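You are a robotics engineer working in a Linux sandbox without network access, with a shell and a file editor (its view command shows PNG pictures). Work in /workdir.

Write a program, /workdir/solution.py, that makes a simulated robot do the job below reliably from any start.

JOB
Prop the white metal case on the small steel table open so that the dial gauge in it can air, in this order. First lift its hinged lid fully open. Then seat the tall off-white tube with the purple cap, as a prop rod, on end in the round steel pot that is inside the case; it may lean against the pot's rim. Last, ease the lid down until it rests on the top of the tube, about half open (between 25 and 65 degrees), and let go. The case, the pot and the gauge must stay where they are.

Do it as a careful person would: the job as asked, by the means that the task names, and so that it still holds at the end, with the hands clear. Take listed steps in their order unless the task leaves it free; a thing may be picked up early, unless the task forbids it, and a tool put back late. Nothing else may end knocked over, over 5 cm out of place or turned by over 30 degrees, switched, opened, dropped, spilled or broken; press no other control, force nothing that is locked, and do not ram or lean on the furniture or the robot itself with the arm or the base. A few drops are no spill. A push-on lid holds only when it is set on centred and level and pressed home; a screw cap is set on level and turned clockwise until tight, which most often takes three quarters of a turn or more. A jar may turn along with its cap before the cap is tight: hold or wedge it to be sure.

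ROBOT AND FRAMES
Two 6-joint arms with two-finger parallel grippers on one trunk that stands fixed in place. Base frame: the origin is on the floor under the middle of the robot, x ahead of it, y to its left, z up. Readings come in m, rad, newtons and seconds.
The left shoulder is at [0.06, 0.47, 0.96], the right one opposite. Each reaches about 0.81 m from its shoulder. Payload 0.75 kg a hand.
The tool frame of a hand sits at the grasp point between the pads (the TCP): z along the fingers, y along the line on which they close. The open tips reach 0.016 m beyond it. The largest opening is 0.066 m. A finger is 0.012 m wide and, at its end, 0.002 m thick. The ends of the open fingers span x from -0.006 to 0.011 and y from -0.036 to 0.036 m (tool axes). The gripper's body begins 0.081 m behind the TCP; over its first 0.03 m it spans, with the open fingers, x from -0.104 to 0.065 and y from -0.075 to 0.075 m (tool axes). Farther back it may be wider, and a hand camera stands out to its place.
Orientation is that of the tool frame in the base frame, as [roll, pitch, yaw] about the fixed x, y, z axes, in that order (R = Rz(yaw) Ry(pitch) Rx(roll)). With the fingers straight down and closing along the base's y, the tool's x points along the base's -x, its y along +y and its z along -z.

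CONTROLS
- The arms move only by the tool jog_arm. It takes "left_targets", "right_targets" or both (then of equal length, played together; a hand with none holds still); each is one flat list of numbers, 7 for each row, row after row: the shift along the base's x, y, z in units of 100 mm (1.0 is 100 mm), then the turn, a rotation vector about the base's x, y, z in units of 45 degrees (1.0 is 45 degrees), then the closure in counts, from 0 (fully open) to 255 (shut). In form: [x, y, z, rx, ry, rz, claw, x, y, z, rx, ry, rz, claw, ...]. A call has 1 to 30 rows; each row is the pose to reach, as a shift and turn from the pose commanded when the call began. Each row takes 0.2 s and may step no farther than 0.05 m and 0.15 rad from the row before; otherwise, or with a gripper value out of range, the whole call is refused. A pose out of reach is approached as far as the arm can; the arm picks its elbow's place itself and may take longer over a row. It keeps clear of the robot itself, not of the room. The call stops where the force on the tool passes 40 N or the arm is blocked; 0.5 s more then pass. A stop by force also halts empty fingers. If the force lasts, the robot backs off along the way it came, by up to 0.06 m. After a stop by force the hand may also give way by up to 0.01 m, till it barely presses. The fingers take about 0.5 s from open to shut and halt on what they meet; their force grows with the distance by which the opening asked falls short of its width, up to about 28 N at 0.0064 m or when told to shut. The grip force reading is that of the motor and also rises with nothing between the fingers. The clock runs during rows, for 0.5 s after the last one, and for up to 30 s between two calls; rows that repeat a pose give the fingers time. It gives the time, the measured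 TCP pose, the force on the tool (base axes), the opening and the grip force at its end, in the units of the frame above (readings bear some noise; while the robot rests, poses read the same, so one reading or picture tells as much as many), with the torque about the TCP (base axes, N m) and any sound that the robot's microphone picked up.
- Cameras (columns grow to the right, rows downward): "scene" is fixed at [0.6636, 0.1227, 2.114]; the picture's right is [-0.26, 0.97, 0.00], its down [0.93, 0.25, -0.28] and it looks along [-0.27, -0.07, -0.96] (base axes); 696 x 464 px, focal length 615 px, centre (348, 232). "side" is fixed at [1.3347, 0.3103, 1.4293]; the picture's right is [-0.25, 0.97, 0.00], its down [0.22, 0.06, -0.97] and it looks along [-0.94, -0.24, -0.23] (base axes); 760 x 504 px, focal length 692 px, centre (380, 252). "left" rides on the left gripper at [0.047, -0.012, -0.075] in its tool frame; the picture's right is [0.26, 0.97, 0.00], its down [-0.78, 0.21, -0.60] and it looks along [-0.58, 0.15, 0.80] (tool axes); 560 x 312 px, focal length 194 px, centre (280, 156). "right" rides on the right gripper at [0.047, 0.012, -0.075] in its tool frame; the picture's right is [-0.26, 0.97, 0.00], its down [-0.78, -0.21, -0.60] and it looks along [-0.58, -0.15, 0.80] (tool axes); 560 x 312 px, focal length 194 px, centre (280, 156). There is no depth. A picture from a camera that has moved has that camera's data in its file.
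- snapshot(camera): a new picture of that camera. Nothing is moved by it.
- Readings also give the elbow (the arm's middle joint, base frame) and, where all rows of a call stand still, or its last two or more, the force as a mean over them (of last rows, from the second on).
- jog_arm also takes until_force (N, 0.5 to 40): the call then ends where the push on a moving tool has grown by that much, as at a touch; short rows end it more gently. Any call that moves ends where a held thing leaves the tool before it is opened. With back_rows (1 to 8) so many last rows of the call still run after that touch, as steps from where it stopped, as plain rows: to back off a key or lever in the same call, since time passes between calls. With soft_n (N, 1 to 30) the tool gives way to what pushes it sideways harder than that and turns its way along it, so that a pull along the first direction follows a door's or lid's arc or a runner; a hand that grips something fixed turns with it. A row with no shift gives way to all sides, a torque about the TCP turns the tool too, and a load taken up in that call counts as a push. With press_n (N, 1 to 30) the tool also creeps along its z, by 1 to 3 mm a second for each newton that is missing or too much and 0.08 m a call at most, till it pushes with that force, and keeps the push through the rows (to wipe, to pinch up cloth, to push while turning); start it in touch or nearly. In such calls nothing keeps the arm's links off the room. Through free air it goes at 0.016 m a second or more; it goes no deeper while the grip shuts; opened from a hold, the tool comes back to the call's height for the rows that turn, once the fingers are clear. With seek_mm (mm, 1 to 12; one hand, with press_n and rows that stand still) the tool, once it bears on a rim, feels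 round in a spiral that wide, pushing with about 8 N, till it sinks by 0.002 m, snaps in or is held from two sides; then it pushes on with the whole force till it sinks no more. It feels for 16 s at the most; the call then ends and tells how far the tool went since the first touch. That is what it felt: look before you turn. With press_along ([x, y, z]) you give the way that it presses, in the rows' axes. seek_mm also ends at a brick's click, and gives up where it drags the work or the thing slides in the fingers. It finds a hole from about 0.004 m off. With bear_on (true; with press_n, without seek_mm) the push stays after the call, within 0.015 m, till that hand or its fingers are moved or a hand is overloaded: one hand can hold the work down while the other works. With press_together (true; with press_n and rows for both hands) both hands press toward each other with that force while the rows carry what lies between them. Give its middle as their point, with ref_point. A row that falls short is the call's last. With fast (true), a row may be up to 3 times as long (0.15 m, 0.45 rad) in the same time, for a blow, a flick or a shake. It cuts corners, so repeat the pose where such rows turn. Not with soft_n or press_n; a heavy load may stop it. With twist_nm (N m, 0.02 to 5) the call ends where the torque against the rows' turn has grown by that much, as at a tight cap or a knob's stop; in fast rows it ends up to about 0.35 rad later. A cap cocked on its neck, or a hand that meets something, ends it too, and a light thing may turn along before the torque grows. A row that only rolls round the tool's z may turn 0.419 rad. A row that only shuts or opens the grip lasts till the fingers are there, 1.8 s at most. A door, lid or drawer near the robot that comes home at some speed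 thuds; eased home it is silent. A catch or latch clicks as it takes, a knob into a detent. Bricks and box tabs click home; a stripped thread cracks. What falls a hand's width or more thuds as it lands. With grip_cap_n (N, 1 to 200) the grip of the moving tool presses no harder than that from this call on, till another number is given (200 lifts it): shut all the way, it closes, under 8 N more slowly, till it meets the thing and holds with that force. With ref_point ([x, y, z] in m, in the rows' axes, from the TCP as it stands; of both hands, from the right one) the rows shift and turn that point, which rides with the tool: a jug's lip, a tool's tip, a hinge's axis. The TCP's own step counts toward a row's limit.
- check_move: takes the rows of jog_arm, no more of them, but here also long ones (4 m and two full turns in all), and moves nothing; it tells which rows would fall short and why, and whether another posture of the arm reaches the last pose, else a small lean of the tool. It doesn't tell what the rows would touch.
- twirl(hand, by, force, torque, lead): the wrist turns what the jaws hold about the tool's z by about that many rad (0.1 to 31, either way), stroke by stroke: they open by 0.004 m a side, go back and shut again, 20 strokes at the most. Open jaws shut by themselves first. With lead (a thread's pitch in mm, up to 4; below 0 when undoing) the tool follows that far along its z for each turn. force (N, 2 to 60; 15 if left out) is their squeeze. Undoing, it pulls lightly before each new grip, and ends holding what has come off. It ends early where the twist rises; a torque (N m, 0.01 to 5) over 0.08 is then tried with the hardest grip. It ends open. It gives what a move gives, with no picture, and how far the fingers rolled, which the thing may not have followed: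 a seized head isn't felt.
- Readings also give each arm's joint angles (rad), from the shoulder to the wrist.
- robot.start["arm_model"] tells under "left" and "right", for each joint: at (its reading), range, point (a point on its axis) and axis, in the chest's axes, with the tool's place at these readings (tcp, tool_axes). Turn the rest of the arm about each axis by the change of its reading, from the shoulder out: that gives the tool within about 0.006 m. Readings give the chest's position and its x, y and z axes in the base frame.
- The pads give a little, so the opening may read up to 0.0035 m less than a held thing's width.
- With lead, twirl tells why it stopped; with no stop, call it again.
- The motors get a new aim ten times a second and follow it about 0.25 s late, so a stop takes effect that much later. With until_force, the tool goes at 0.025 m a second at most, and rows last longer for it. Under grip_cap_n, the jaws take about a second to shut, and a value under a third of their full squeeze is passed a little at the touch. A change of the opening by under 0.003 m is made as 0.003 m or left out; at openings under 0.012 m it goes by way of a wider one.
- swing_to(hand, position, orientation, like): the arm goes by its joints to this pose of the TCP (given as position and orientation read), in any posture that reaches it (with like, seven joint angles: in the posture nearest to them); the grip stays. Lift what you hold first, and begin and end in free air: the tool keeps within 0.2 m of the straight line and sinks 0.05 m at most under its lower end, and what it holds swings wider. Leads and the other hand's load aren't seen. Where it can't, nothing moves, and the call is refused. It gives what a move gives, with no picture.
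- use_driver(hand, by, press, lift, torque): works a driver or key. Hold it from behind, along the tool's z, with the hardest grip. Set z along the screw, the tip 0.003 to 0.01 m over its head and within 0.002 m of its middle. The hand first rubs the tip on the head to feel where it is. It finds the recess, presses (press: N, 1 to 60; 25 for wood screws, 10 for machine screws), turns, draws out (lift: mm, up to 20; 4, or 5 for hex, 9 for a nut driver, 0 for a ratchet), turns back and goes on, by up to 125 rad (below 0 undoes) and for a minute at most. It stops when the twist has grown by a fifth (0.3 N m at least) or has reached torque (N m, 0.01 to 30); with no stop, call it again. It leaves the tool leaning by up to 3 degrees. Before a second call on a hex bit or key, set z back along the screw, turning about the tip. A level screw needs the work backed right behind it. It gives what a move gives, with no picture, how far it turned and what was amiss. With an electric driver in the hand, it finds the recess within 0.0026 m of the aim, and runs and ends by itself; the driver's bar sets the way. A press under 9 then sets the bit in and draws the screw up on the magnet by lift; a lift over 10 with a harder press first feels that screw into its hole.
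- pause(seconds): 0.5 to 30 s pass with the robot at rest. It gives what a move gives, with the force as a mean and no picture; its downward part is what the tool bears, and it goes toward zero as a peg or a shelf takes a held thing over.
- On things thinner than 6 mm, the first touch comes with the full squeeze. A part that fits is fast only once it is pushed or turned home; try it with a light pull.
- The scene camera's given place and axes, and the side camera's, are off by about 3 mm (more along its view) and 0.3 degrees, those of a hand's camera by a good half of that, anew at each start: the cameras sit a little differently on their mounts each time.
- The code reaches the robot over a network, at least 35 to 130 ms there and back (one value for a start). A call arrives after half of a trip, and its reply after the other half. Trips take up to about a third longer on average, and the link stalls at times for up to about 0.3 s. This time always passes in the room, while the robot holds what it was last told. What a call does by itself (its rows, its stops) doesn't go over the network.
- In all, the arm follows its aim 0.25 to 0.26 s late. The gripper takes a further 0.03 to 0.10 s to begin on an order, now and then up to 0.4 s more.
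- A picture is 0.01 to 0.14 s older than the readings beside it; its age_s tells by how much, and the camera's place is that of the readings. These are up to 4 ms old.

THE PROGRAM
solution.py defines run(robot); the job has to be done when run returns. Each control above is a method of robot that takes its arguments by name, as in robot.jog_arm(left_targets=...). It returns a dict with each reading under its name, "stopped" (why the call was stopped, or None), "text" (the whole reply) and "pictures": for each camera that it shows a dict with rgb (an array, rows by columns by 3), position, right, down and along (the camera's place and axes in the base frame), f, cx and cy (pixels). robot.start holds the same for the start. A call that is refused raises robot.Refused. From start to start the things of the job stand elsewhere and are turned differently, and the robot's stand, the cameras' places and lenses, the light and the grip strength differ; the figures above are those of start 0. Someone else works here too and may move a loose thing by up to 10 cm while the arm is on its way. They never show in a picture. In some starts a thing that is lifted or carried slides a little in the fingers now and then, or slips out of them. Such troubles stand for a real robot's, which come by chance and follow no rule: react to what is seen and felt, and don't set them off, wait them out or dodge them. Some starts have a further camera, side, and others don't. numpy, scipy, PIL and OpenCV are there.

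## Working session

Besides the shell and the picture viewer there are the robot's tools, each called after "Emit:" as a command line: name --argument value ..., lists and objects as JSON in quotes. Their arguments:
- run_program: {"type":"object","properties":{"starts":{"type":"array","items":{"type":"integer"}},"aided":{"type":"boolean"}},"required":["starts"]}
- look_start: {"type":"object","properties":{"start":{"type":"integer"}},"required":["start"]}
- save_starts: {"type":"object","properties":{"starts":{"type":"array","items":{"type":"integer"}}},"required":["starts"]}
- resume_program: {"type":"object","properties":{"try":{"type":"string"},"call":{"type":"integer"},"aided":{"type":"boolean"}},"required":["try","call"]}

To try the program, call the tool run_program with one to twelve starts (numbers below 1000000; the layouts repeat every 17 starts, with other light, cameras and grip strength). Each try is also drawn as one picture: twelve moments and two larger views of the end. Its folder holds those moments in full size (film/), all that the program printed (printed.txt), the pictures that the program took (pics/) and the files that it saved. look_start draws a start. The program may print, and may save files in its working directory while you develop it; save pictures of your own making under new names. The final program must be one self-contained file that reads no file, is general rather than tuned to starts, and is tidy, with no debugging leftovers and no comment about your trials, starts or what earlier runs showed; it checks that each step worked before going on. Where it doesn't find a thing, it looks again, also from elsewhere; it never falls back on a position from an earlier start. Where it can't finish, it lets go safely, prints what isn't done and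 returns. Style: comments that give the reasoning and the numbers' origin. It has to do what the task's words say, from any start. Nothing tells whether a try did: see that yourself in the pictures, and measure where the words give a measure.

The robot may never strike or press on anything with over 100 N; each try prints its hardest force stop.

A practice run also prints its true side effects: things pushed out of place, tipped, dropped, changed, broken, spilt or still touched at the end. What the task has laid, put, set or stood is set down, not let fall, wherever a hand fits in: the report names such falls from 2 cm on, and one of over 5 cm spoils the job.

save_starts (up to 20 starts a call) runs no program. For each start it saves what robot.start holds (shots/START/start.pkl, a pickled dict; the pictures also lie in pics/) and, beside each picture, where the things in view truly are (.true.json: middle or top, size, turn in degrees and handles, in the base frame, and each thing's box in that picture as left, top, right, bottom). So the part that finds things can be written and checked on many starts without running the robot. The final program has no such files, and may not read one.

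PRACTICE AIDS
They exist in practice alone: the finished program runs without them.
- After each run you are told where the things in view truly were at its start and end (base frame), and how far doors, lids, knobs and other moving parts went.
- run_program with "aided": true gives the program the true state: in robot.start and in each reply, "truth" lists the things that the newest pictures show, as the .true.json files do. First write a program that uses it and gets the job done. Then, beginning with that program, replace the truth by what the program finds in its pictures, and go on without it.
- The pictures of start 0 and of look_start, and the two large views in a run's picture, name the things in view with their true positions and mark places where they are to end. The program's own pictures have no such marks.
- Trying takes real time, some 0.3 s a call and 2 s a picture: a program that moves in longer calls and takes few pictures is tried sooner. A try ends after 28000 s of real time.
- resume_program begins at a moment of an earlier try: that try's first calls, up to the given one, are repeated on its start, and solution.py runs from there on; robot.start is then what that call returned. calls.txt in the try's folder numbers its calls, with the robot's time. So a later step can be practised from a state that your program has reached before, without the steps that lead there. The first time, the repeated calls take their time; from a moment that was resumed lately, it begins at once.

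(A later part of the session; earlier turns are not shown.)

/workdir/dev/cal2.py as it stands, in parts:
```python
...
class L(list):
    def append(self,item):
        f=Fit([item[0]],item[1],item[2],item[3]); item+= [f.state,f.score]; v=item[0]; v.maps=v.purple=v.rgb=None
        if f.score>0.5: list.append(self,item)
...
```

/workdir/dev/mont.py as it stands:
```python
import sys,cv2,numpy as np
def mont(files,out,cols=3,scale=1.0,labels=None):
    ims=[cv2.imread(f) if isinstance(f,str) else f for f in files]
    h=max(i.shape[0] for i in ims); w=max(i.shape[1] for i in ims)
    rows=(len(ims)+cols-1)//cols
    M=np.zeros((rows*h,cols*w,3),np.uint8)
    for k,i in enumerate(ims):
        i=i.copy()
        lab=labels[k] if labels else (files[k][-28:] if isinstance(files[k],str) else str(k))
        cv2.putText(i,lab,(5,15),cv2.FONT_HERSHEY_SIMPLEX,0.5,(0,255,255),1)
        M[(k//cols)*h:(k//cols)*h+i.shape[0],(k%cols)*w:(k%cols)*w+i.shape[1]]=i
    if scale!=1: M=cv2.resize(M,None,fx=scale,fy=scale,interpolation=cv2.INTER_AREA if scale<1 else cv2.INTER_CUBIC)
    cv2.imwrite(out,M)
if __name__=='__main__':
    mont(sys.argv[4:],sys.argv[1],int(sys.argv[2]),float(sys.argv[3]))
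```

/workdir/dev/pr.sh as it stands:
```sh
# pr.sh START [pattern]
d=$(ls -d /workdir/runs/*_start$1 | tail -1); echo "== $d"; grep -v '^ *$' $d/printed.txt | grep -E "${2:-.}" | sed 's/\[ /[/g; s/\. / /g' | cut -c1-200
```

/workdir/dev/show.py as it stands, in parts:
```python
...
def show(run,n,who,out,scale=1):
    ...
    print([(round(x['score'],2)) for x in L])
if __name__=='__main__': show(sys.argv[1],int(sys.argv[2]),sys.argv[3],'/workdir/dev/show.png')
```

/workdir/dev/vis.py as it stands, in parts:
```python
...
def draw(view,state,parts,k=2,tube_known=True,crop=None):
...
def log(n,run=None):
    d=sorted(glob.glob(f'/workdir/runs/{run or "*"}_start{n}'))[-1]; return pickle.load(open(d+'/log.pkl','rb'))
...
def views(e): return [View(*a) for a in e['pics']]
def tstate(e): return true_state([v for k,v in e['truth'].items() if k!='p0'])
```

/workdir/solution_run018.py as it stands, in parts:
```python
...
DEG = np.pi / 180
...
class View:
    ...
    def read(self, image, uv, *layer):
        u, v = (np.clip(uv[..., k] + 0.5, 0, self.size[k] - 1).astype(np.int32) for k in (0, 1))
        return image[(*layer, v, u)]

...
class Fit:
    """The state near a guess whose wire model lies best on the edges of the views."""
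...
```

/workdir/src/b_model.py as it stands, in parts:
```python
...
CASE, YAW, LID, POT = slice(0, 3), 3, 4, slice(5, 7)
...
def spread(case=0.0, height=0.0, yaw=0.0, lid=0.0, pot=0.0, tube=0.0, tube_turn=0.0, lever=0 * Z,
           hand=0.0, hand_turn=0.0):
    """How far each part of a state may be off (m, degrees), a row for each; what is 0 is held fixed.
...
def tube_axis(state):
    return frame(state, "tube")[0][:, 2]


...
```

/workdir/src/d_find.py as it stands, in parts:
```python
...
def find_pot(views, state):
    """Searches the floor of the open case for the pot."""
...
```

Emit:
run_program --starts '[3,6,12,100,10,16,32,1,4,7,11,2]' --aided true

```text
start 3: the program ran to its end; ended at 141 s after 85 calls; force stops 0; side effects: none; picture: runs/023_start3/film.png
truly, at the start (base frame, m): gauge case lid middle [0.405, 0.001, 1.063], turned to -0.0 degrees (shut 0.0, open 100.0); grease cartridge middle [0.436, 0.303, 1.025], turned -171.0 degrees; bronze bush middle [0.545, 0.3, 0.94], turned 90.0 degrees
truly, at the end (base frame, m): gauge case lid middle [0.407, -0.008, 1.117], turned to 39.6 degrees (shut 0.0, open 100.0); grease cartridge middle [0.349, 0.046, 1.041], turned -179.0 degrees; gauge case middle [0.407, 0.013, 0.982], turned -180.0 degrees; oil pot middle [0.349, 0.015, 0.968], turned 89.0 degrees; dial indicator middle [0.489, 0.001, 0.936], turned 90.0 degrees; bronze bush middle [0.545, 0.3, 0.94], turned 90.0 degrees
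truly, parts that move: gauge case lid turns from 0 (shut) to 100 (open) degrees: -0 at the start, -0 to 98.4 on the way, 39.6 at the end

start 6: the program ran to its end; ended at 128 s after 80 calls; force stops 0; side effects: none; picture: runs/023_start6/film.png
truly, at the start (base frame, m): gauge case lid middle [0.51, 0.018, 1.063], turned to -0.0 degrees (shut 0.0, open 100.0); grease cartridge middle [0.502, 0.176, 1.025], turned -46.0 degrees; bronze bush middle [0.65, 0.317, 0.94], turned 90.0 degrees
truly, at the end (base frame, m): gauge case lid middle [0.514, 0.004, 1.122], turned to 43.2 degrees (shut 0.0, open 100.0); grease cartridge middle [0.437, 0.059, 1.04], turned -45.0 degrees; gauge case middle [0.513, 0.028, 0.982], turned -179.0 degrees; oil pot middle [0.443, 0.035, 0.967], turned 91.0 degrees; dial indicator middle [0.596, 0.017, 0.936], turned 91.0 degrees
truly, parts that move: gauge case lid turns from 0 (shut) to 100 (open) degrees: -0 at the start, -0 to 99.6 on the way, 43.2 at the end

start 12: the program ran to its end; ended at 198 s after 105 calls; force stops 0; side effects: none; picture: runs/023_start12/film.png
truly, at the start (base frame, m): gauge case lid middle [0.491, 0.101, 1.063], turned to -0.0 degrees (shut 0.0, open 100.0); grease cartridge middle [0.373, 0.346, 1.025], turned 101.0 degrees; bronze bush middle [0.631, 0.4, 0.94], turned 90.0 degrees
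truly, at the end (base frame, m): gauge case lid middle [0.496, 0.089, 1.122], turned to 43.3 degrees (shut 0.0, open 100.0); grease cartridge middle [0.421, 0.146, 1.04], turned 101.0 degrees; oil pot top [0.426, 0.121, 0.933], turned 89.0 degrees; gauge case middle [0.496, 0.113, 0.982], turned -180.0 degrees; oil pot middle [0.426, 0.122, 0.967], turned 89.0 degrees; dial indicator middle [0.579, 0.1, 0.936], turned 90.0 degrees; bronze bush middle [0.631, 0.4, 0.94], turned 90.0 degrees
truly, parts that move: gauge case lid turns from 0 (shut) to 100 (open) degrees: -0 at the start, -0 to 100 on the way, 43.3 at the end

start 100: the program ran to its end; ended at 192 s after 93 calls; force stops 0; side effects: none; picture: runs/023_start100/film.png
truly, at the start (base frame, m): gauge case lid middle [0.51, -0.167, 1.063], turned to -0.0 degrees (shut 0.0, open 100.0); grease cartridge middle [0.535, -0.004, 1.025], turned -64.0 degrees; oil pot middle [0.44, -0.148, 0.966], turned 90.0 degrees; gauge case middle [0.51, -0.155, 0.982], turned -180.0 degrees
truly, at the end (base frame, m): gauge case lid middle [0.511, -0.179, 1.122], turned to 43.6 degrees (shut 0.0, open 100.0); grease cartridge middle [0.434, -0.122, 1.04], turned -76.0 degrees; gauge case middle [0.511, -0.155, 0.982], turned 180.0 degrees; oil pot middle [0.44, -0.146, 0.967], turned 89.0 degrees; dial indicator middle [0.593, -0.168, 0.936], turned 90.0 degrees; bronze bush middle [0.65, 0.132, 0.94], turned 90.0 degrees
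truly, parts that move: gauge case lid turns from 0 (shut) to 100 (open) degrees: -0 at the start, -0 to 100 on the way, 43.6 at the end

start 10: the program ran to its end; ended at 164 s after 89 calls; force stops 0; side effects: none; picture: runs/023_start10/film.png
truly, at the start (base frame, m): gauge case lid middle [0.51, 0.045, 1.063], turned to -0.0 degrees (shut 0.0, open 100.0); grease cartridge middle [0.437, 0.287, 1.025], turned -120.0 degrees; bronze bush middle [0.65, 0.344, 0.94], turned 90.0 degrees
truly, at the end (base frame, m): gauge case lid middle [0.516, 0.037, 1.122], turned to 43.3 degrees (shut 0.0, open 100.0); grease cartridge middle [0.446, 0.095, 1.04], turned -120.0 degrees; gauge case middle [0.516, 0.061, 0.982], turned -180.0 degrees; oil pot middle [0.446, 0.072, 0.967], turned 92.0 degrees; dial indicator middle [0.599, 0.049, 0.936], turned 90.0 degrees
truly, parts that move: gauge case lid turns from 0 (shut) to 100 (open) degrees: -0 at the start, -0 to 100 on the way, 43.3 at the end

start 16: the program ran to its end; ended at 189 s after 102 calls; force stops 0; side effects: none; picture: runs/023_start16/film.png
truly, at the start (base frame, m): gauge case lid middle [0.543, 0.051, 1.063], turned to -0.0 degrees (shut 0.0, open 100.0); grease cartridge middle [0.577, 0.273, 1.025], turned 116.0 degrees
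truly, at the end (base frame, m): gauge case lid middle [0.55, 0.038, 1.122], turned to 43.5 degrees (shut 0.0, open 100.0); grease cartridge middle [0.48, 0.095, 1.04], turned 106.0 degrees; oil pot top [0.48, 0.07, 0.933], turned 91.0 degrees; gauge case middle [0.55, 0.062, 0.982], turned -180.0 degrees; oil pot middle [0.48, 0.07, 0.967], turned 91.0 degrees; dial indicator middle [0.632, 0.05, 0.936], turned 90.0 degrees
truly, parts that move: gauge case lid turns from 0 (shut) to 100 (open) degrees: -0 at the start, -0 to 100 on the way, 43.5 at the end

start 32: the program ran to its end; ended at 273 s after 121 calls; force stops 4, the hardest at 40 N; side effects: none; picture: runs/023_start32/film.png
truly, at the start (base frame, m): gauge case lid middle [0.51, -0.167, 1.063], turned to -0.0 degrees (shut 0.0, open 100.0); grease cartridge middle [0.535, -0.004, 1.025], turned -64.0 degrees; oil pot middle [0.44, -0.148, 0.966], turned 90.0 degrees; gauge case middle [0.51, -0.155, 0.982], turned -180.0 degrees
truly, at the end (base frame, m): gauge case lid middle [0.509, -0.178, 1.122], turned to 43.7 degrees (shut 0.0, open 100.0); grease cartridge middle [0.441, -0.119, 1.04], turned -91.0 degrees; gauge case middle [0.51, -0.154, 0.982], turned 179.0 degrees; oil pot middle [0.44, -0.143, 0.967], turned 88.0 degrees; dial indicator middle [0.592, -0.168, 0.936], turned 89.0 degrees
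truly, parts that move: gauge case lid turns from 0 (shut) to 100 (open) degrees: -0 at the start, -0 to 100 on the way, 43.7 at the end

start 1: the program ran to its end; ended at 123 s after 72 calls; force stops 0; side effects: none; picture: runs/023_start1/film.png
truly, at the start (base frame, m): gauge case lid middle [0.507, 0.001, 1.063], turned to -0.0 degrees (shut 0.0, open 100.0); grease cartridge middle [0.511, 0.197, 1.025], turned -75.0 degrees; bronze bush middle [0.647, 0.3, 0.94], turned 90.0 degrees
truly, at the end (base frame, m): gauge case lid middle [0.507, -0.013, 1.123], turned to 44.3 degrees (shut 0.0, open 100.0); grease cartridge middle [0.437, 0.044, 1.04], turned -76.0 degrees; oil pot top [0.437, 0.02, 0.933], turned 90.0 degrees; gauge case middle [0.507, 0.012, 0.982], turned -180.0 degrees; oil pot middle [0.437, 0.021, 0.967], turned 90.0 degrees; dial indicator middle [0.59, 0.0, 0.936], turned 90.0 degrees
truly, parts that move: gauge case lid turns from 0 (shut) to 100 (open) degrees: -0 at the start, -0 to 100 on the way, 44.3 at the end

start 4: the program ran to its end; ended at 198 s after 105 calls; force stops 0; side effects: none; picture: runs/023_start4/film.png
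truly, at the start (base frame, m): gauge case lid middle [0.46, -0.098, 1.063], turned to -0.0 degrees (shut 0.0, open 100.0); grease cartridge middle [0.322, 0.174, 1.025], turned 31.0 degrees; gauge case middle [0.46, -0.086, 0.982], turned -180.0 degrees; oil pot middle [0.39, -0.079, 0.966], turned 90.0 degrees
truly, at the end (base frame, m): gauge case lid middle [0.46, -0.111, 1.121], turned to 42.3 degrees (shut 0.0, open 100.0); grease cartridge middle [0.389, -0.054, 1.04], turned 29.0 degrees; gauge case middle [0.46, -0.088, 0.982], turned 180.0 degrees; oil pot middle [0.389, -0.079, 0.967], turned 90.0 degrees; dial indicator middle [0.542, -0.101, 0.936], turned 90.0 degrees; bronze bush middle [0.6, 0.201, 0.94], turned 90.0 degrees
truly, parts that move: gauge case lid turns from 0 (shut) to 100 (open) degrees: -0 at the start, -0 to 100 on the way, 42.3 at the end

start 7: the program ran to its end; ended at 134 s after 72 calls; force stops 0; side effects: grease cartridge is still touched; picture: runs/023_start7/film.png
truly, at the start (base frame, m): gauge case lid middle [0.46, -0.127, 1.063], turned to -0.0 degrees (shut 0.0, open 100.0); grease cartridge middle [0.464, 0.177, 1.025], turned 101.0 degrees; gauge case middle [0.46, -0.115, 0.982], turned -180.0 degrees
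truly, at the end (base frame, m): gauge case lid middle [0.456, -0.212, 1.159], turned to 100.0 degrees (shut 0.0, open 100.0); grease cartridge middle [0.395, -0.145, 1.1], turned 59.0 degrees; oil pot middle [0.391, -0.14, 0.966], turned 87.0 degrees; gauge case middle [0.455, -0.119, 0.982], turned -179.0 degrees; dial indicator middle [0.537, -0.131, 0.936], turned 91.0 degrees; bronze bush middle [0.6, 0.172, 0.94], turned 90.0 degrees
truly, parts that move: gauge case lid turns from 0 (shut) to 100 (open) degrees: -0 at the start, -0 to 100 on the way, 100 at the end

start 11: the program ran to its end; ended at 151 s after 87 calls; force stops 0; side effects: none; picture: runs/023_start11/film.png
truly, at the start (base frame, m): gauge case lid middle [0.46, -0.014, 1.063], turned to -0.0 degrees (shut 0.0, open 100.0); grease cartridge middle [0.526, 0.171, 1.025], turned 19.0 degrees; bronze bush middle [0.6, 0.285, 0.94], turned 90.0 degrees
truly, at the end (base frame, m): gauge case lid middle [0.46, -0.028, 1.123], turned to 44.3 degrees (shut 0.0, open 100.0); grease cartridge middle [0.394, 0.03, 1.04], turned 15.0 degrees; gauge case middle [0.46, -0.003, 0.982], turned -180.0 degrees; oil pot middle [0.391, 0.007, 0.967], turned 91.0 degrees; dial indicator middle [0.542, -0.015, 0.936], turned 90.0 degrees
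truly, parts that move: gauge case lid turns from 0 (shut) to 100 (open) degrees: -0 at the start, -0 to 100 on the way, 44.3 at the end

start 2: the program ran to its end; ended at 179 s after 108 calls; force stops 0; side effects: none; picture: runs/023_start2/film.png
truly, at the start (base frame, m): gauge case lid middle [0.46, 0.002, 1.063], turned to -0.0 degrees (shut 0.0, open 100.0); grease cartridge middle [0.356, 0.18, 1.025], turned -7.0 degrees; bronze bush middle [0.6, 0.301, 0.94], turned 90.0 degrees
truly, at the end (base frame, m): gauge case lid middle [0.461, -0.01, 1.122], turned to 43.1 degrees (shut 0.0, open 100.0); grease cartridge middle [0.394, 0.046, 1.04], turned -10.0 degrees; gauge case middle [0.461, 0.013, 0.982], turned -180.0 degrees; oil pot middle [0.391, 0.022, 0.967], turned 90.0 degrees; dial indicator middle [0.543, 0.001, 0.936], turned 90.0 degrees; bronze bush middle [0.6, 0.301, 0.94], turned 90.0 degrees
truly, parts that move: gauge case lid turns from 0 (shut) to 100 (open) degrees: -0 at the start, -0 to 100 on the way, 43.1 at the end
```

```bash
cd /workdir && for s in 3 6 12 100 10 16 32 1 4 7 11 2; do sh dev/pr.sh $s 'TEST|Attempt|Done|Not done|RELEASE|TEXT|Error|reach_for' | cut -c1-130 | sed 's/| lid.*//'; done; sh dev/pr.sh 7 | sed -n '/TEST DROP/,$p' | cut -c1-170
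```

```text
== /workdir/runs/023_start3
TEST MODE post -0.02 0.02
  7 reach_for_ l 0.82 d[0 0] lm[-5 0 8] g66.0 
  8 reach_for_ r 0.63 e[-22 21 6][1 1 0] rm[0 0 2] g36.1 
RELEASE right off in tool axes [-2 8 -38] before [0 0 0]
Done: the lid rests on the tube at 39 degrees.
== /workdir/runs/023_start6
TEST MODE case -0.015 -0.02
  8 reach_for_ l 0.65 d[15 20] lm[-4 2 6] g66.0 
  9 reach_for_ r 0.67 e[-8 17 -7][-5 -6 1] rm[0 -1 1] g36.0 
RELEASE right off in tool axes [-2 0 -34] before [-4 -1 1]
Done: the lid rests on the tube at 43 degrees.
== /workdir/runs/023_start12
TEST MODE case -0.05 -0.06
  7 reach_for_ l 0.30 d[-2 -24] lm[-4 1 7] g66.1 
  7 reach_for_ l 0.37 d[9 -24] lm[-4 1 7] g66.1 
Attempt 1 ended: the left hand doesn't see things where they were.
 20 reach_for_ l 0.74 d[0 0] lm[0 1 1] g66.1 
 21 reach_for_ r 0.67 e[-9 -5 -10][-1 -6 2] rm[0 0 2] g36.1 
 24 reach_for_ r 0.63 d[1 0] rm[0 0 2] g36.1 
 25 reach_for_ l 0.65 e[4 -8 -13][3 0 -1] lm[1 3 -2] g36.1 
RELEASE left off in tool axes [1 1 -30] before [-4 1 0]
RELEASE right off in tool axes [-4 -2 -33] before [-1 -1 0]
Done: the lid rests on the tube at 42 degrees.
== /workdir/runs/023_start100
TEST MODE case -0.05 -0.06
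  8 reach_for_ l 0.24 d[16 -13] lm[-1 0 3] g65.9 
  8 reach_for_ l 0.27 d[51 -15] lm[-1 0 3] g65.9 
Attempt 1 ended: the left hand doesn't see things where they were.
 25 reach_for_ l 0.65 d[0 0] lm[0 0 2] g65.9 
 26 reach_for_ r 0.69 e[-4 1 5][5 2 -2] rm[0 1 2] g35.9 
RELEASE right off in tool axes [1 -2 -34] before [1 4 1]
Done: the lid rests on the tube at 43 degrees.
== /workdir/runs/023_start10
TEST MODE case 0.03 -0.025
  8 reach_for_ l 0.60 d[-30 25] lm[-7 2 7] g66.0 
  9 reach_for_ r 0.72 e[8 -26 12][7 3 -3] rm[-1 0 1] g36.0 
 12 reach_for_ r 0.79 d[0 0] rm[-1 0 1] g36.0 
 13 reach_for_ l 0.75 e[2 -4 3][2 -2 1] lm[2 0 0] g36.0 
RELEASE left off in tool axes [2 3 -31] before [2 -3 1]
RELEASE right off in tool axes [2 -1 -34] before [1 -3 1]
Done: the lid rests on the tube at 43 degrees.
== /workdir/runs/023_start16
TEST MODE case -0.05 -0.06
  8 reach_for_ l 0.26 d[8 -26] lm[-2 -1 -1] g65.9 
  8 reach_for_ l 0.40 d[52 -26] lm[-2 -1 -1] g65.9 
Attempt 1 ended: the left hand doesn't see things where they were.
 21 reach_for_ l 0.77 d[0 0] lm[0 1 4] g65.9 
 22 reach_for_ r 0.68 e[6 -2 0][2 2 -1] rm[-1 0 2] g35.9 
 25 reach_for_ r 0.66 d[-1 0] rm[-1 0 2] g35.9 
 26 reach_for_ l 0.73 e[1 2 8][-2 2 0] lm[2 1 -5] g35.9 
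RELEASE left off in tool axes [0 1 -33] before [1 0 0]
RELEASE right off in tool axes [0 -4 -34] before [0 -2 1]
Done: the lid rests on the tube at 43 degrees.
== /workdir/runs/023_start32
TEST MODE case -0.05 -0.06
  8 reach_for_ l 0.19 d[-2 0] lm[0 0 5] g66.0 
  8 reach_for_ l 0.24 d[-5 -26] lm[0 0 5] g66.0 
Attempt 1 ended: the left hand doesn't see things where they were.
 23 reach_for_ l 0.64 d[0 0] lm[-2 -2 0] g66.0 
 24 reach_for_ r 0.66 e[-5 2 6][4 2 -2] rm[0 1 1] g36.0 
  TEXT 51 put_tube_back ['stopped in row 4 (left hand): the force on the tool passed its limit at 40 N (the readings are from afte
  TEXT 53 put_tube_back ['stopped in row 7 (left hand): the force on the tool passed its limit at 40 N (the readings are from afte
  TEXT 55 put_tube_back ['stopped in row 9 (left hand): the force on the tool passed its limit at 40 N (the readings are from afte
  TEXT 76 seat_tube ['stopped in row 5 (left hand): the force on the tool passed its limit at 40 N (the readings are from after th
RELEASE right off in tool axes [3 3 -35] before [5 5 2]
Done: the lid rests on the tube at 42 degrees.
== /workdir/runs/023_start1
TEST MODE case -0.015 -0.02
  8 reach_for_ l 0.69 d[15 20] lm[-5 5 11] g66.1 
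  9 reach_for_ r 0.70 e[1 -2 2][2 4 -2] rm[1 1 5] g36.1 
RELEASE right off in tool axes [2 -3 -34] before [-1 -1 1]
Done: the lid rests on the tube at 44 degrees.
== /workdir/runs/023_start4
TEST MODE post -0.06 -0.07
Attempt 1 ended: the left hand doesn't see things where they were.
 20 reach_for_ l 0.79 d[0 2] lm[4 4 4] g66.0 
 21 reach_for_ r 0.61 e[3 1 7][-1 1 1] rm[-1 0 4] g36.0 
RELEASE right off in tool axes [2 -5 -29] before [0 -1 0]
Done: the lid rests on the tube at 41 degrees.
== /workdir/runs/023_start7
TEST MODE late
  8 reach_for_ l 0.79 d[0 0] lm[-1 1 5] g66.0 
  9 reach_for_ r 0.68 e[-3 5 8][-3 -4 1] rm[-2 1 4] g36.0 
TEST DROP at [389 -67 1229]
  TEXT 37 seat_tube ['heard: thud']
Attempt 1 ended: the tube is not in the left hand.
Attempt 2 ended: the left arm can't reach that way.
Attempt 3 ended: the left arm can't reach that way.
Attempt 4 ended: the left arm can't reach that way.
Attempt 5 ended: the left arm can't reach that way.
Attempt 6 ended: the left arm can't reach that way.
Attempt 7 ended: the left arm can't reach that way.
Attempt 8 ended: the left arm can't reach that way.
RELEASE right off in tool axes [3 0 -31] before [-3 0 -2]
Not done: the tube doesn't stand in the pot; the lid doesn't rest on the tube.
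== /workdir/runs/023_start11
TEST MODE case -0.05 -0.06
  8 reach_for_ l 0.23 d[22 -11] lm[-3 2 6] g66.1 
  8 reach_for_ l 0.35 d[51 -27] lm[-3 2 6] g66.1 
Attempt 1 ended: the left hand doesn't see things where they were.
 21 reach_for_ l 0.73 d[0 0] lm[0 0 0] g66.1 
 22 reach_for_ r 0.72 e[-6 -6 9][1 4 -2] rm[1 1 1] g36.0 
RELEASE right off in tool axes [2 0 -35] before [0 0 1]
Done: the lid rests on the tube at 44 degrees.
== /workdir/runs/023_start2
TEST MODE case -0.05 -0.06
  8 reach_for_ l 0.16 d[11 -20] lm[-5 2 8] g66.0 
  8 reach_for_ l 0.29 d[20 -22] lm[-5 2 8] g66.0 
Attempt 1 ended: the left hand doesn't see things where they were.
 21 reach_for_ l 0.73 d[0 0] lm[0 2 1] g66.0 
 22 reach_for_ r 0.71 e[-7 -2 -1][-3 -1 1] rm[1 0 2] g36.0 
RELEASE right off in tool axes [-2 2 -34] before [-3 -1 0]
Done: the lid rests on the tube at 42 degrees.
TEST DROP at [389 -67 1229]
  TEXT 37 seat_tube ['heard: thud']
Attempt 1 ended: the tube is not in the left hand.
 45 survey l 0.69 e[-8 5 -10][1 1 1] LID 100.1 d[1 -3] lm[-8 0 2] g65.5 | lid 99.9 piv [-4 -4 0] mid [1 -2 0] tilt 0
 45 survey l 0.56 mid[8 -33 -9] foot[8 -33 3] tilt[0 0] lm[-8 0 2] g65.5 | lid 99.9 piv [-4 -4 0] mid [1 -2 0] tilt 0
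 45 survey l 0.53 mid[5 -21 1] foot[1 -12 13] tilt[5 2] lm[-8 0 2] g65.5 | lid 99.9 piv [-4 -4 0] mid [1 -2 0] tilt 0
 47 take_post l 0.72 e[-3 3 -12][2 1 -1] LID 101.0 lm[-1 -2 -6] g65.5 | lid 99.9 piv [-4 -4 0] mid [1 -2 0] tilt 0
 49 locate_pot l 0.75 e[-5 1 -14][1 1 -1] LID 100.2 d[-1 -1] lm[-1 -2 -6] g65.5 | lid 100.0 piv [-4 -4 0] mid [1 -2 0] tilt 0
 49 locate_pot l 0.56 POT[-64 -9] lm[-1 -2 -6] g65.5 | lid 100.0 piv [-4 -4 0] mid [1 -2 0] tilt 0
 52 locate_tub l 0.58 mid[1 -2 -5] foot[1 -2 7] tilt[0 0] lm[-1 -2 -6] g65.5 | lid 100.0 piv [-4 -4 0] mid [1 -2 0] tilt 0
 52 locate_tub l 0.58 mid[1 1 -3] foot[-1 3 9] tilt[1 1] lm[-1 -2 -6] g65.5 | lid 100.0 piv [-4 -4 0] mid [1 -2 0] tilt 0
 55 grasp_tube l 0.59 e[-7 0 -5][0 0 -2] mid[2 3 -1] foot[2 3 11] tilt[0 0] lm[3 3 -4] g65.5 | lid 100.0 piv [-4 -4 0] mid [1 -2 0] tilt 0
 57 grasp_tube l 0.65 e[-6 0 -5][0 0 -2] mid[2 3 -2] foot[2 3 10] tilt[0 0] lm[2 4 -12] g65.5 | lid 100.0 piv [-4 -4 0] mid [1 -2 0] tilt 0
 61 measure_ho l 0.65 mid[1 -2 63] foot[1 -5 75] tilt[-1 0] lm[0 -4 -10] g49.7 | lid 100.0 piv [-4 -4 0] mid [4 -4 63] tilt 2
 61 measure_ho l 0.57 e[-3 -1 -5][2 1 -1] lm[0 -4 -10] g49.7 | lid 100.0 piv [-4 -4 0] mid [4 -4 63] tilt 2
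Attempt 2 ended: the left arm can't reach that way.
 62 measure_ho l 0.65 mid[5 -2 63] foot[5 0 75] tilt[1 0] lm[0 -4 -10] g49.7 | lid 100.0 piv [-4 -4 0] mid [4 -4 63] tilt 2
 62 measure_ho l 0.62 e[-3 -2 -5][2 1 -1] lm[0 -4 -10] g49.7 | lid 100.0 piv [-4 -4 0] mid [4 -4 63] tilt 2
Attempt 3 ended: the left arm can't reach that way.
 63 measure_ho l 0.66 mid[5 -2 64] foot[4 0 76] tilt[1 0] lm[0 -4 -10] g49.7 | lid 100.0 piv [-4 -4 0] mid [4 -4 64] tilt 2
 63 measure_ho l 0.62 e[-3 -2 -6][2 0 -1] lm[0 -4 -10] g49.7 | lid 100.0 piv [-4 -4 0] mid [4 -4 64] tilt 2
Attempt 4 ended: the left arm can't reach that way.
 64 measure_ho l 0.66 mid[5 -3 63] foot[5 -1 75] tilt[1 0] lm[0 -4 -10] g49.7 | lid 100.0 piv [-4 -4 0] mid [4 -5 64] tilt 2
 64 measure_ho l 0.62 e[-3 -2 -5][2 0 -1] lm[0 -4 -10] g49.7 | lid 100.0 piv [-4 -4 0] mid [4 -5 64] tilt 2
Attempt 5 ended: the left arm can't reach that way.
 65 measure_ho l 0.66 mid[5 -2 63] foot[5 -1 75] tilt[1 0] lm[0 -4 -10] g49.7 | lid 100.0 piv [-4 -4 0] mid [4 -5 64] tilt 2
 65 measure_ho l 0.62 e[-3 -2 -5][2 0 -1] lm[0 -4 -10] g49.7 | lid 100.0 piv [-4 -4 0] mid [4 -5 64] tilt 2
Attempt 6 ended: the left arm can't reach that way.
 66 measure_ho l 0.68 mid[5 -3 64] foot[5 -1 76] tilt[1 0] lm[0 -4 -10] g49.7 | lid 100.0 piv [-4 -4 0] mid [4 -5 64] tilt 2
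 66 measure_ho l 0.63 e[-3 -2 -5][2 0 -1] lm[0 -4 -10] g49.7 | lid 100.0 piv [-4 -4 0] mid [4 -5 64] tilt 2
Attempt 7 ended: the left arm can't reach that way.
 67 measure_ho l 0.67 mid[5 -3 64] foot[5 -1 76] tilt[1 0] lm[0 -4 -10] g49.7 | lid 100.0 piv [-4 -4 0] mid [4 -5 64] tilt 2
 67 measure_ho l 0.62 e[-3 -2 -5][2 0 -1] lm[0 -4 -10] g49.7 | lid 100.0 piv [-4 -4 0] mid [4 -5 64] tilt 2
Attempt 8 ended: the left arm can't reach that way.
RELEASE right off in tool axes [3 0 -31] before [-3 0 -2]
Not done: the tube doesn't stand in the pot; the lid doesn't rest on the tube.
real time 327
```

View /workdir/runs/023_start7/film.png

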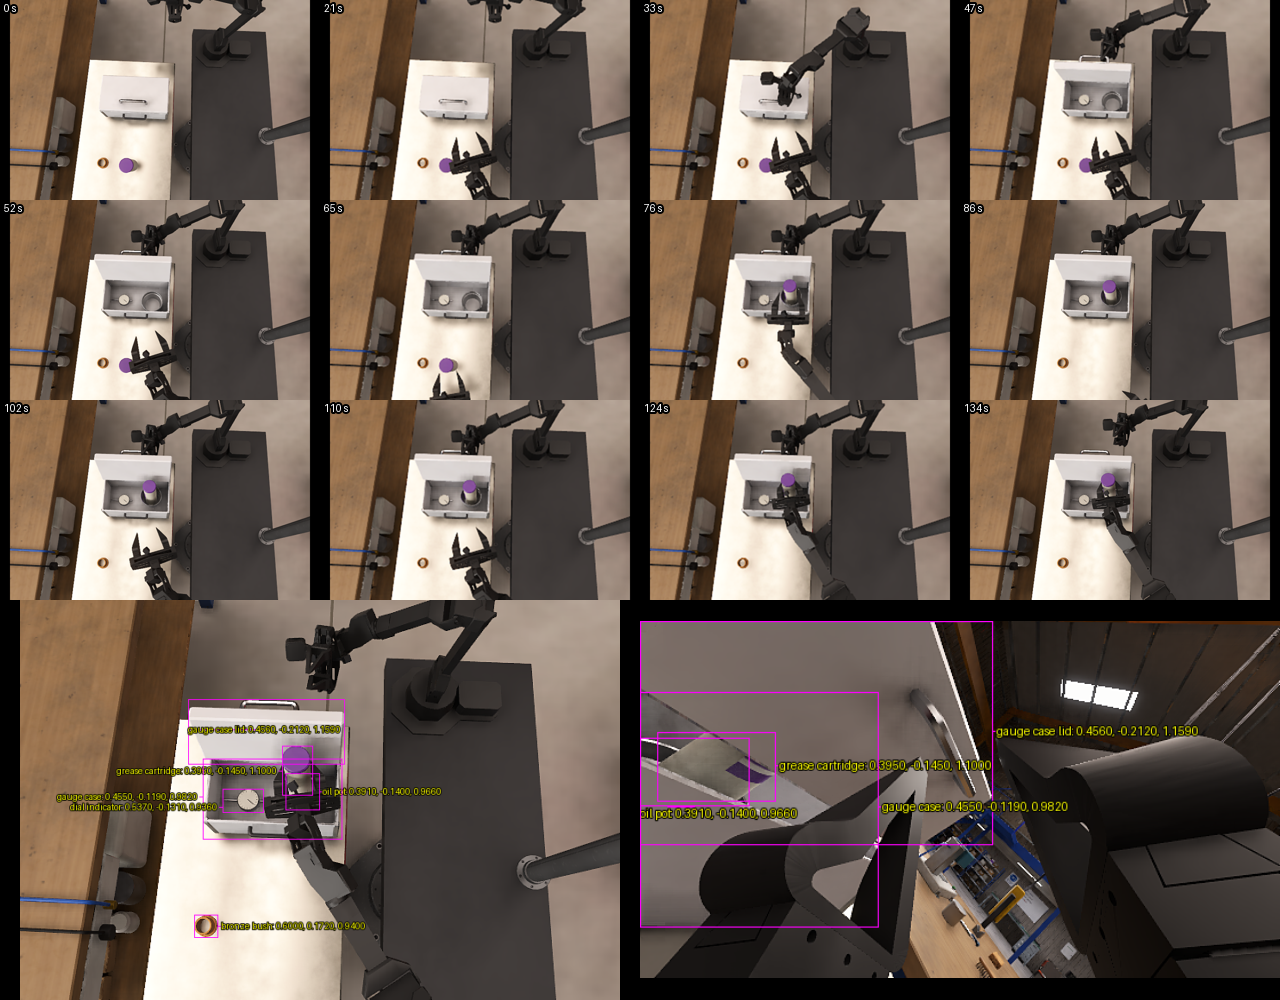

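```bash
cd /workdir && cat > dev/pot2.py <<'E'
exec(open('/workdir/dev/vis.py').read())
from multiprocessing import Pool
def one(d):
    L=pickle.load(open(d+'/log.pkl','rb'))
    e=[x for x in L if x['who']=='locate_pot' and 'body' in x['parts']]
    if not e: return ''
    e=e[0]; ts=None
    for x in L:
        if x['n']>=e['n'] and 'oil pot' in x['truth']: ts=tstate(x); break
    V=views(e); out=d[-12:]
    for c,h,ht in ((0.003,0.005,1.5),(0.01,0.01,1.5)):
        f=Fit(V,e['guess'],('body','lid'),spread(case=c,height=0.002,yaw=0.5 if c<0.005 else 1,lid=2,hand=h,hand_turn=ht)); p=find_pot(V,f.state)
        out+=' | %.2f %.2f %s'%(f.score,p.score,np.round((p.state[POT]-ts[POT])*1000))
    return out
with Pool(8) as P:
    for r in P.map(one,sorted(glob.glob('/workdir/runs/01[45]_*')+glob.glob('/workdir/runs/02[23]_*'))):
        if r: print(r)
E
nproc; time OMP_NUM_THREADS=1 python dev/pot2.py
```

```text
2
s/014_start1 | 0.72 0.70 [ 1. -0.] | 0.73 0.70 [ 1. -0.]
/014_start10 | 0.73 0.65 [ 0. -0.] | 0.77 0.65 [ 0. -0.]
/014_start12 | 0.69 0.64 [-1.  0.] | 0.74 0.65 [-1.  0.]
/014_start15 | 0.79 0.74 [-0.  0.] | 0.79 0.74 [-0.  0.]
/014_start16 | 0.66 0.74 [-1.  0.] | 0.68 0.75 [-1.  1.]
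s/014_start3 | 0.56 0.74 [ 1. -1.] | 0.57 0.73 [ 1. -2.]
/015_start13 | 0.75 0.68 [-1. -2.] | 0.75 0.68 [-1. -2.]
/015_start14 | 0.75 0.73 [1. 1.] | 0.75 0.73 [1. 1.]
/015_start17 | 0.80 0.70 [ 0. -1.] | 0.81 0.70 [ 0. -1.]
s/015_start2 | 0.71 0.67 [-1.  2.] | 0.72 0.67 [-1.  2.]
/015_start28 | 0.75 0.68 [-0. -1.] | 0.75 0.68 [ 0. -1.]
/015_start32 | 0.69 0.68 [0. 0.] | 0.73 0.68 [-0.  1.]
s/015_start4 | 0.76 0.75 [-0. -0.] | 0.77 0.75 [-0. -0.]
s/015_start5 | 0.75 0.72 [-1. -1.] | 0.75 0.72 [-0. -1.]
s/015_start6 | 0.75 0.77 [-0.  1.] | 0.75 0.77 [-0.  1.]
s/015_start7 | 0.75 0.72 [-1. -0.] | 0.75 0.72 [-1. -0.]
s/015_start8 | 0.75 0.69 [-0. -1.] | 0.75 0.69 [-0. -1.]
s/015_start9 | 0.75 0.77 [-1. -2.] | 0.76 0.77 [-1. -2.]
/022_start10 | 0.72 0.65 [-0.  0.] | 0.77 0.65 [ 0. -1.]
022_start100 | 0.72 0.73 [ 1. -2.] | 0.75 0.73 [ 1. -1.]
/022_start13 | 0.74 0.68 [-0. -1.] | 0.74 0.68 [-1. -1.]
/022_start14 | 0.78 0.71 [1. 0.] | 0.79 0.71 [1. 0.]
/022_start16 | 0.66 0.74 [-2.  0.] | 0.68 0.74 [-2.  0.]
s/022_start3 | 0.58 0.75 [ 2. -2.] | 0.59 0.75 [ 2. -2.]
s/022_start8 | 0.74 0.70 [-1. -1.] | 0.74 0.70 [-1. -1.]
s/022_start9 | 0.74 0.76 [-0. -1.] | 0.74 0.76 [-0. -1.]
s/023_start1 | 0.73 0.69 [-0. -1.] | 0.73 0.68 [-0. -1.]
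/023_start10 | 0.74 0.66 [-0. -0.] | 0.77 0.65 [-0. -0.]
023_start100 | 0.73 0.72 [ 1. -1.] | 0.74 0.72 [ 1. -1.]
/023_start11 | 0.75 0.71 [1. 1.] | 0.76 0.71 [1. 1.]
/023_start12 | 0.70 0.64 [-0.  0.] | 0.74 0.65 [-0.  0.]
/023_start16 | 0.68 0.76 [-1.  0.] | 0.69 0.76 [-1.  0.]
s/023_start2 | 0.73 0.67 [-1.  1.] | 0.74 0.67 [-1.  1.]
s/023_start3 | 0.42 0.54 [ 19. -19.] | 0.53 0.72 [ 1. -2.]
/023_start32 | 0.64 0.60 [1. 0.] | 0.71 0.63 [-1. -0.]
s/023_start4 | 0.74 0.73 [ 0. -2.] | 0.75 0.73 [-0. -1.]
s/023_start6 | 0.75 0.79 [-0. -0.] | 0.75 0.79 [-0. -0.]
s/023_start7 | 0.75 0.71 [-0. -0.] | 0.75 0.72 [-0. -0.]
real	1m1.782s
user	1m56.080s
sys	0m3.591s
```

```bash
cd /workdir && cat dev/hold.py; python dev/hold.py '02[23]_*' | cut -c1-260; python dev/hold.py '01[45]_start[13][25]' | cut -c1-260
```

```text
exec(open('/workdir/dev/vis.py').read())
for d in sorted(sum([glob.glob('/workdir/runs/%s'%a) for a in sys.argv[1:]],[])):
    try: L=pickle.load(open(d+'/log.pkl','rb'))
    except Exception: continue
    out=[];last=None
    for e in L:
        if e['who'] in('measure_hold','look_holding') and e['parts']==('tube',):
            a=e['pics'][0][1]; s=e['state']; p,R=a.p+s[HAND],turn(s[HAND_TURN])@a.R
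            foot,axis=hold_of(s,(p,R)); t='%d:%.0f/%.0f°g%.0f'%(e['n'],(TUBE_LENGTH+foot@axis)*1e3,np.arcsin(-axis[2])/DEG,a.gap*1e3)+('?' if e['score']<.35 else '')
            if last==e['n']: out.pop()
            out.append(t); last=e['n']
    print(d[-11:],*out)
022_start10 65:63/20°g50 67:63/20°g50 69:62/20°g50 71:62/20°g50 73:62/20°g50 75:62/19°g50
22_start100 34:-4/10°g52 37:-3/11°g49 50:-17/8°g51 78:50/5°g50 80:50/6°g50 82:50/5°g50 84:50/6°g50 86:50/5°g50
022_start12
022_start13 32:66/16°g50 34:65/16°g50 36:66/16°g50 38:66/16°g50 40:65/16°g50
022_start14 32:64/16°g50 34:65/16°g50 36:64/16°g50 38:65/16°g50 40:65/16°g50
022_start16 65:67/21°g50 67:66/21°g50 69:66/21°g50 71:66/22°g50 73:67/19°g50
/022_start3 113:62/21°g51 115:61/22°g51 117:61/22°g51 119:61/21°g51 121:60/22°g51 123:61/21°g51
/022_start6
/022_start8 50:106/-8°g50? 52:107/-9°g49? 65:61/21°g51 67:61/21°g51 69:61/21°g50 71:61/21°g50 73:60/21°g50
/022_start9 50:67/20°g49 52:63/21°g49 54:63/21°g48 56:65/21°g48 58:63/21°g49 60:63/21°g49
/023_start1 35:65/21°g49 37:64/21°g49 39:64/21°g49 41:65/22°g49 43:64/20°g49
023_start10 50:64/20°g50 52:63/20°g50 54:63/20°g50 56:63/20°g50 58:63/20°g50
23_start100 54:59/8°g50 56:56/9°g49 58:56/9°g49 60:56/9°g49 62:56/9°g49
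023_start11 48:65/21°g50 50:65/21°g50 52:65/21°g50 54:65/21°g50 56:65/21°g50
023_start12 60:66/20°g49 62:65/20°g49 64:65/20°g49 66:65/20°g49 68:65/20°g49 70:65/20°g49
023_start16 63:59/20°g49 65:58/20°g49 67:58/19°g49 69:58/20°g49 71:58/19°g49
/023_start2 48:28/22°g50 50:28/22°g50 63:66/21°g50 65:65/21°g50 67:65/21°g50 69:65/21°g50 71:65/21°g50 73:65/21°g50 75:65/21°g50
/023_start3 34:65/25°g52 36:64/25°g52 38:64/25°g52 40:64/28°g52 42:64/27°g52
023_start32 50:46/44°g51? 60:41/67°g51? 75:60/8°g50 80:58/9°g49 82:58/9°g49 84:58/9°g49 86:58/9°g49
/023_start4 47:57/-10°g51? 49:75/31°g51? 62:66/16°g50 64:67/16°g50 66:65/16°g50 68:66/16°g50 70:66/15°g50
/023_start6 35:64/20°g49 37:64/20°g49 39:64/20°g49 41:64/20°g49 43:64/20°g49
/023_start7 35:65/21°g50 61:68/18°g50 62:68/18°g50 63:68/18°g50 64:68/18°g50 65:68/18°g50 66:68/18°g50 67:68/18°g50
014_start12 43:65/20°g49 45:65/20°g49 47:65/21°g49 49:65/20°g49 51:66/20°g49
014_start15 31:55/6°g50 39:55/6°g50 41:55/6°g50 43:55/6°g50 45:55/6°g50
015_start32 31:57/6°g50 36:56/6°g50 38:53/6°g50 40:53/6°g50 42:53/6°g50 44:54/6°g50
```

```bash
cd /workdir && sh dev/pr.sh 32 'grasp_tube|measure_ho' | cut -c1-150 | head -14; sh dev/pr.sh 4 'grasp_tube|measure_ho' | cut -c1-150 | head -12; python - <<'E'
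exec(open('/workdir/dev/vis.py').read())
ims=[]
for run,n in (('023_start32',50),('023_start32',60),('023_start4',47),('023_start4',49),('022_start100',34),('022_start100',50)):
    L=pickle.load(open('/workdir/runs/'+run+'/log.pkl','rb'))
    e=[x for x in L if x['n']==n and x['parts']==('tube',)][0]
    ims.append(cv2.putText(draw(views(e)[0],e['state'],('tube',),k=1),run+' %d'%n,(5,20),0,0.6,(0,0,255),2))
cv2.imwrite('/workdir/dev/show.png',np.vstack([np.hstack(ims[:3]),np.hstack(ims[3:])]))
E
```

```text
== /workdir/runs/023_start32
 44 grasp_tube l 0.64 e[-1 6 -8][-1 0 2] dt[7 3 0] terr[9 -33 -7] lm[-4 1 -3] g66.0 | lid 100.0 piv [1 -2 0]
 44 grasp_tube l 0.76 e[0 6 -8][-1 1 1] dt[-13 1 12] terr[-6 -1 -2] lm[-4 1 -3] g66.0 | lid 100.0 piv [1 -2 0]
 46 grasp_tube l 0.76 e[1 6 -7][-1 0 1] dt[2 -1 -2] terr[-6 0 -4] lm[-3 0 -10] g66.0 | lid 100.0 piv [1 -2 0]
 50 measure_ho l 0.14 dt[0 -2 -3] terr[-6 -1 -66] lm[2 1 -11] g50.8 | lid 100.0 piv [1 -2 0]
 50 measure_ho l 0.10 dt[-5 -6 -5] terr[6 0 -67] lm[2 1 -11] g50.8 | lid 100.0 piv [1 -2 0]
 60 measure_ho l 0.09 dt[-1 -1 -3] terr[-5 1 -65] lm[0 -1 -5] g50.8 | lid 100.0 piv [1 -1 0]
 60 measure_ho l 0.08 dt[2 -8 -7] terr[25 -22 -62] lm[0 -1 -5] g50.8 | lid 100.0 piv [1 -1 0]
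 69 grasp_tube l 0.73 e[-2 -1 -2][0 1 -2] dt[-2 -1 0] terr[-5 0 1] lm[-1 3 -9] g65.6 | lid 100.0 piv [1 -1 0]
 71 grasp_tube l 0.79 e[-2 -2 0][-1 1 -2] dt[0 0 1] terr[-4 0 2] lm[-1 3 -5] g65.6 | lid 100.0 piv [1 -1 0]
 75 measure_ho l 0.72 dt[-4 -1 1] terr[-3 -1 5] lm[4 -3 -28] g50.0 | lid 100.0 piv [1 -1 0]
 75 measure_ho l 0.61 e[-3 -2 -4][0 1 -2] lm[4 -3 -28] g50.0 | lid 100.0 piv [1 -1 0]
 80 measure_ho l 0.65 mid[2 43 125] foot[3 2 146] tilt[-23 0] lm[9 2 -13] g49.0 | lid 100.0 piv [1 -1 0] mid [2 47 129] tilt 23
 80 measure_ho l 0.70 e[-2 1 0][0 1 -3] lm[9 2 -13] g49.0 | lid 100.0 piv [1 -1 0] mid [2 47 129] tilt 23
== /workdir/runs/023_start4
 41 grasp_tube l 0.75 e[-3 3 -4][2 -2 1] dt[0 2 -1] terr[0 4 5] lm[1 2 -1] g66.0 | lid 100.0 piv [0 -4 0]
 43 grasp_tube l 0.76 e[-3 2 -6][3 -2 0] dt[1 0 0] terr[2 4 5] lm[1 1 -3] g66.0 | lid 100.0 piv [0 -4 0]
 47 measure_ho l 0.17 dt[-1 0 6] terr[1 7 -7] lm[-1 1 -10] g50.8 | lid 100.0 piv [0 -4 0]
 47 measure_ho l 0.26 dt[2 5 4] terr[-10 33 -1] lm[-1 1 -10] g50.8 | lid 100.0 piv [0 -4 0]
 49 measure_ho l 0.00 dt[-1 0 1] terr[1 6 5] lm[1 -1 4] g50.8 | lid 100.0 piv [0 -4 0]
 49 measure_ho l 0.23 dt[1 -10 7] terr[8 -16 12] lm[1 -1 4] g50.8 | lid 100.0 piv [0 -4 0]
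 56 grasp_tube l 0.77 e[-2 5 -5][2 -2 0] dt[1 1 -2] terr[1 7 5] lm[0 1 -1] g65.7 | lid 100.0 piv [0 -4 0]
 58 grasp_tube l 0.74 e[-2 4 -5][3 -2 0] dt[1 -1 0] terr[2 7 5] lm[1 -1 -1] g65.7 | lid 100.0 piv [0 -4 0]
 62 measure_ho l 0.62 dt[1 1 1] terr[1 8 4] lm[2 -1 -11] g49.9 | lid 100.0 piv [0 -4 0]
 62 measure_ho l 0.74 e[-1 4 -7][1 -3 0] lm[2 -1 -11] g49.9 | lid 100.0 piv [0 -4 0]
 64 measure_ho l 0.70 mid[-2 13 139] foot[-2 3 151] tilt[-6 0] lm[0 -1 -9] g49.9 | lid 100.0 piv [0 -4 0] mid [-4 4 144] tilt 6
```

View /workdir/dev/show.png

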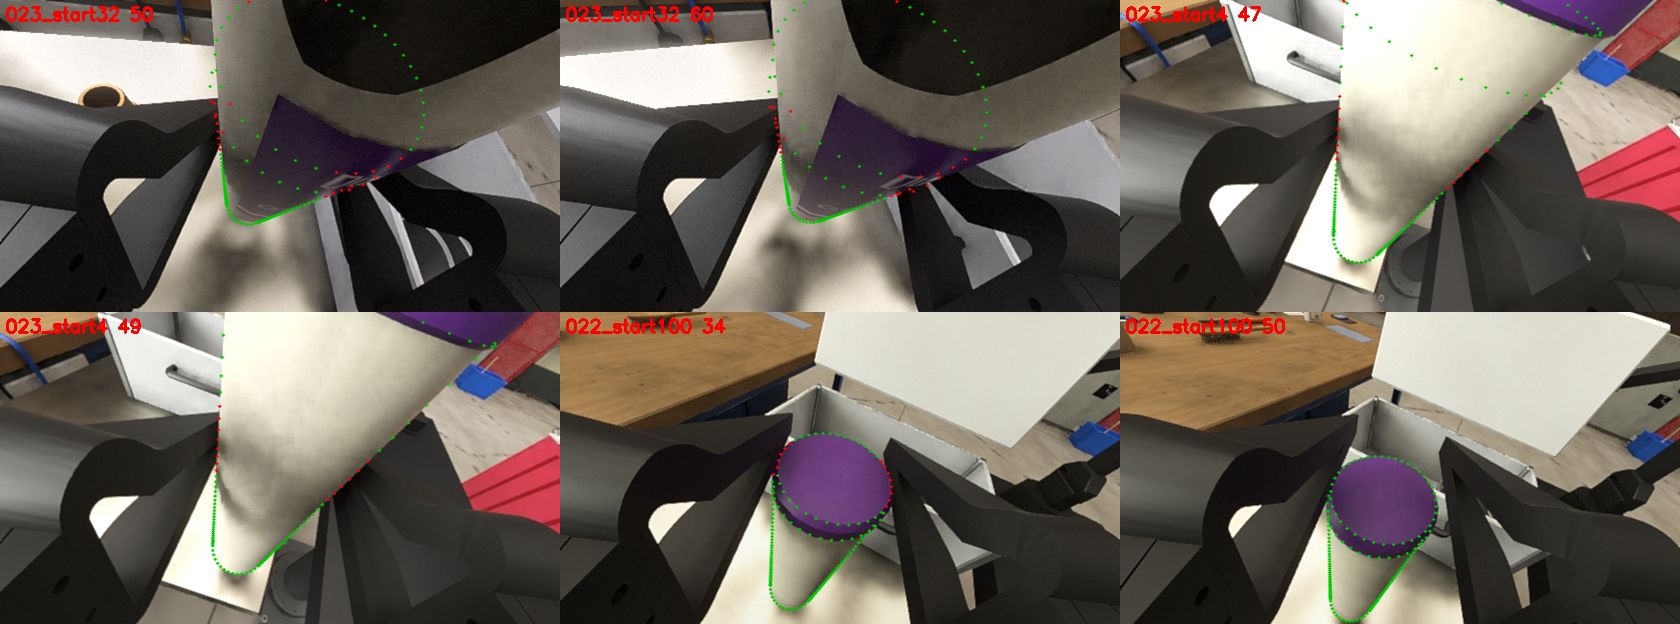

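```bash
cd /workdir && python - <<'E'
exec(open('/workdir/dev/vis.py').read())
for d in sorted(glob.glob('/workdir/runs/01[4-7]_*')+glob.glob('/workdir/runs/02[23]_*')):
    L=pickle.load(open(d+'/log.pkl','rb')); out=[]
    for n in sorted(set(x['n'] for x in L if x['who'] in('survey','locate_tube') and x['parts']==('tube',))):
        E=[x for x in L if x['n']==n and x['who'] in('survey','locate_tube') and x['parts']==('tube',)]
        t=E[0]['truth'].get('grease cartridge',{}).get('tilt')
        if E[0]['score']<0.5 and not t: out.append('%d%s %s true tilt %s'%(n,E[0]['who'][0],['%.2f/%d°'%(x['score'],np.arccos(tube_axis(x['state'])[2])/DEG) for x in E],t))
    if out: print(d[-12:],*out[:3])
E
```

```text
/015_start32 2s ['0.40/0°'] true tilt 0
s/015_start7 2s ['0.43/0°'] true tilt 0
s/015_start9 2s ['0.47/0°'] true tilt 0
/016_start24 25l ['0.47/0°', '0.00/3°'] true tilt 0
/017_start24 25l ['0.46/0°', '0.00/3°'] true tilt 0
/022_start12 57s ['0.48/0°'] true tilt 0
s/022_start3 104l ['0.47/0°', '0.00/15°'] true tilt 0
s/022_start8 25l ['0.34/0°', '0.00/6°', '0.55/20°'] true tilt 0 41l ['0.33/0°', '0.00/8°', '0.60/20°'] true tilt 0
s/022_start9 2s ['0.47/0°'] true tilt 0 25l ['0.43/0°', '0.00/10°', '0.53/9°'] true tilt 0
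s/023_start2 16s ['0.47/0°'] true tilt 0
s/023_start3 25l ['0.49/0°', '0.00/15°'] true tilt 0
/023_start32 2s ['0.40/0°', '0.46/4°'] true tilt 0 16s ['0.39/0°', '0.39/27°'] true tilt 0 41l ['0.00/0°', '0.00/11°', '0.46/20°'] true tilt 0
s/023_start7 2s ['0.43/0°', '0.31/104°'] true tilt 0
```

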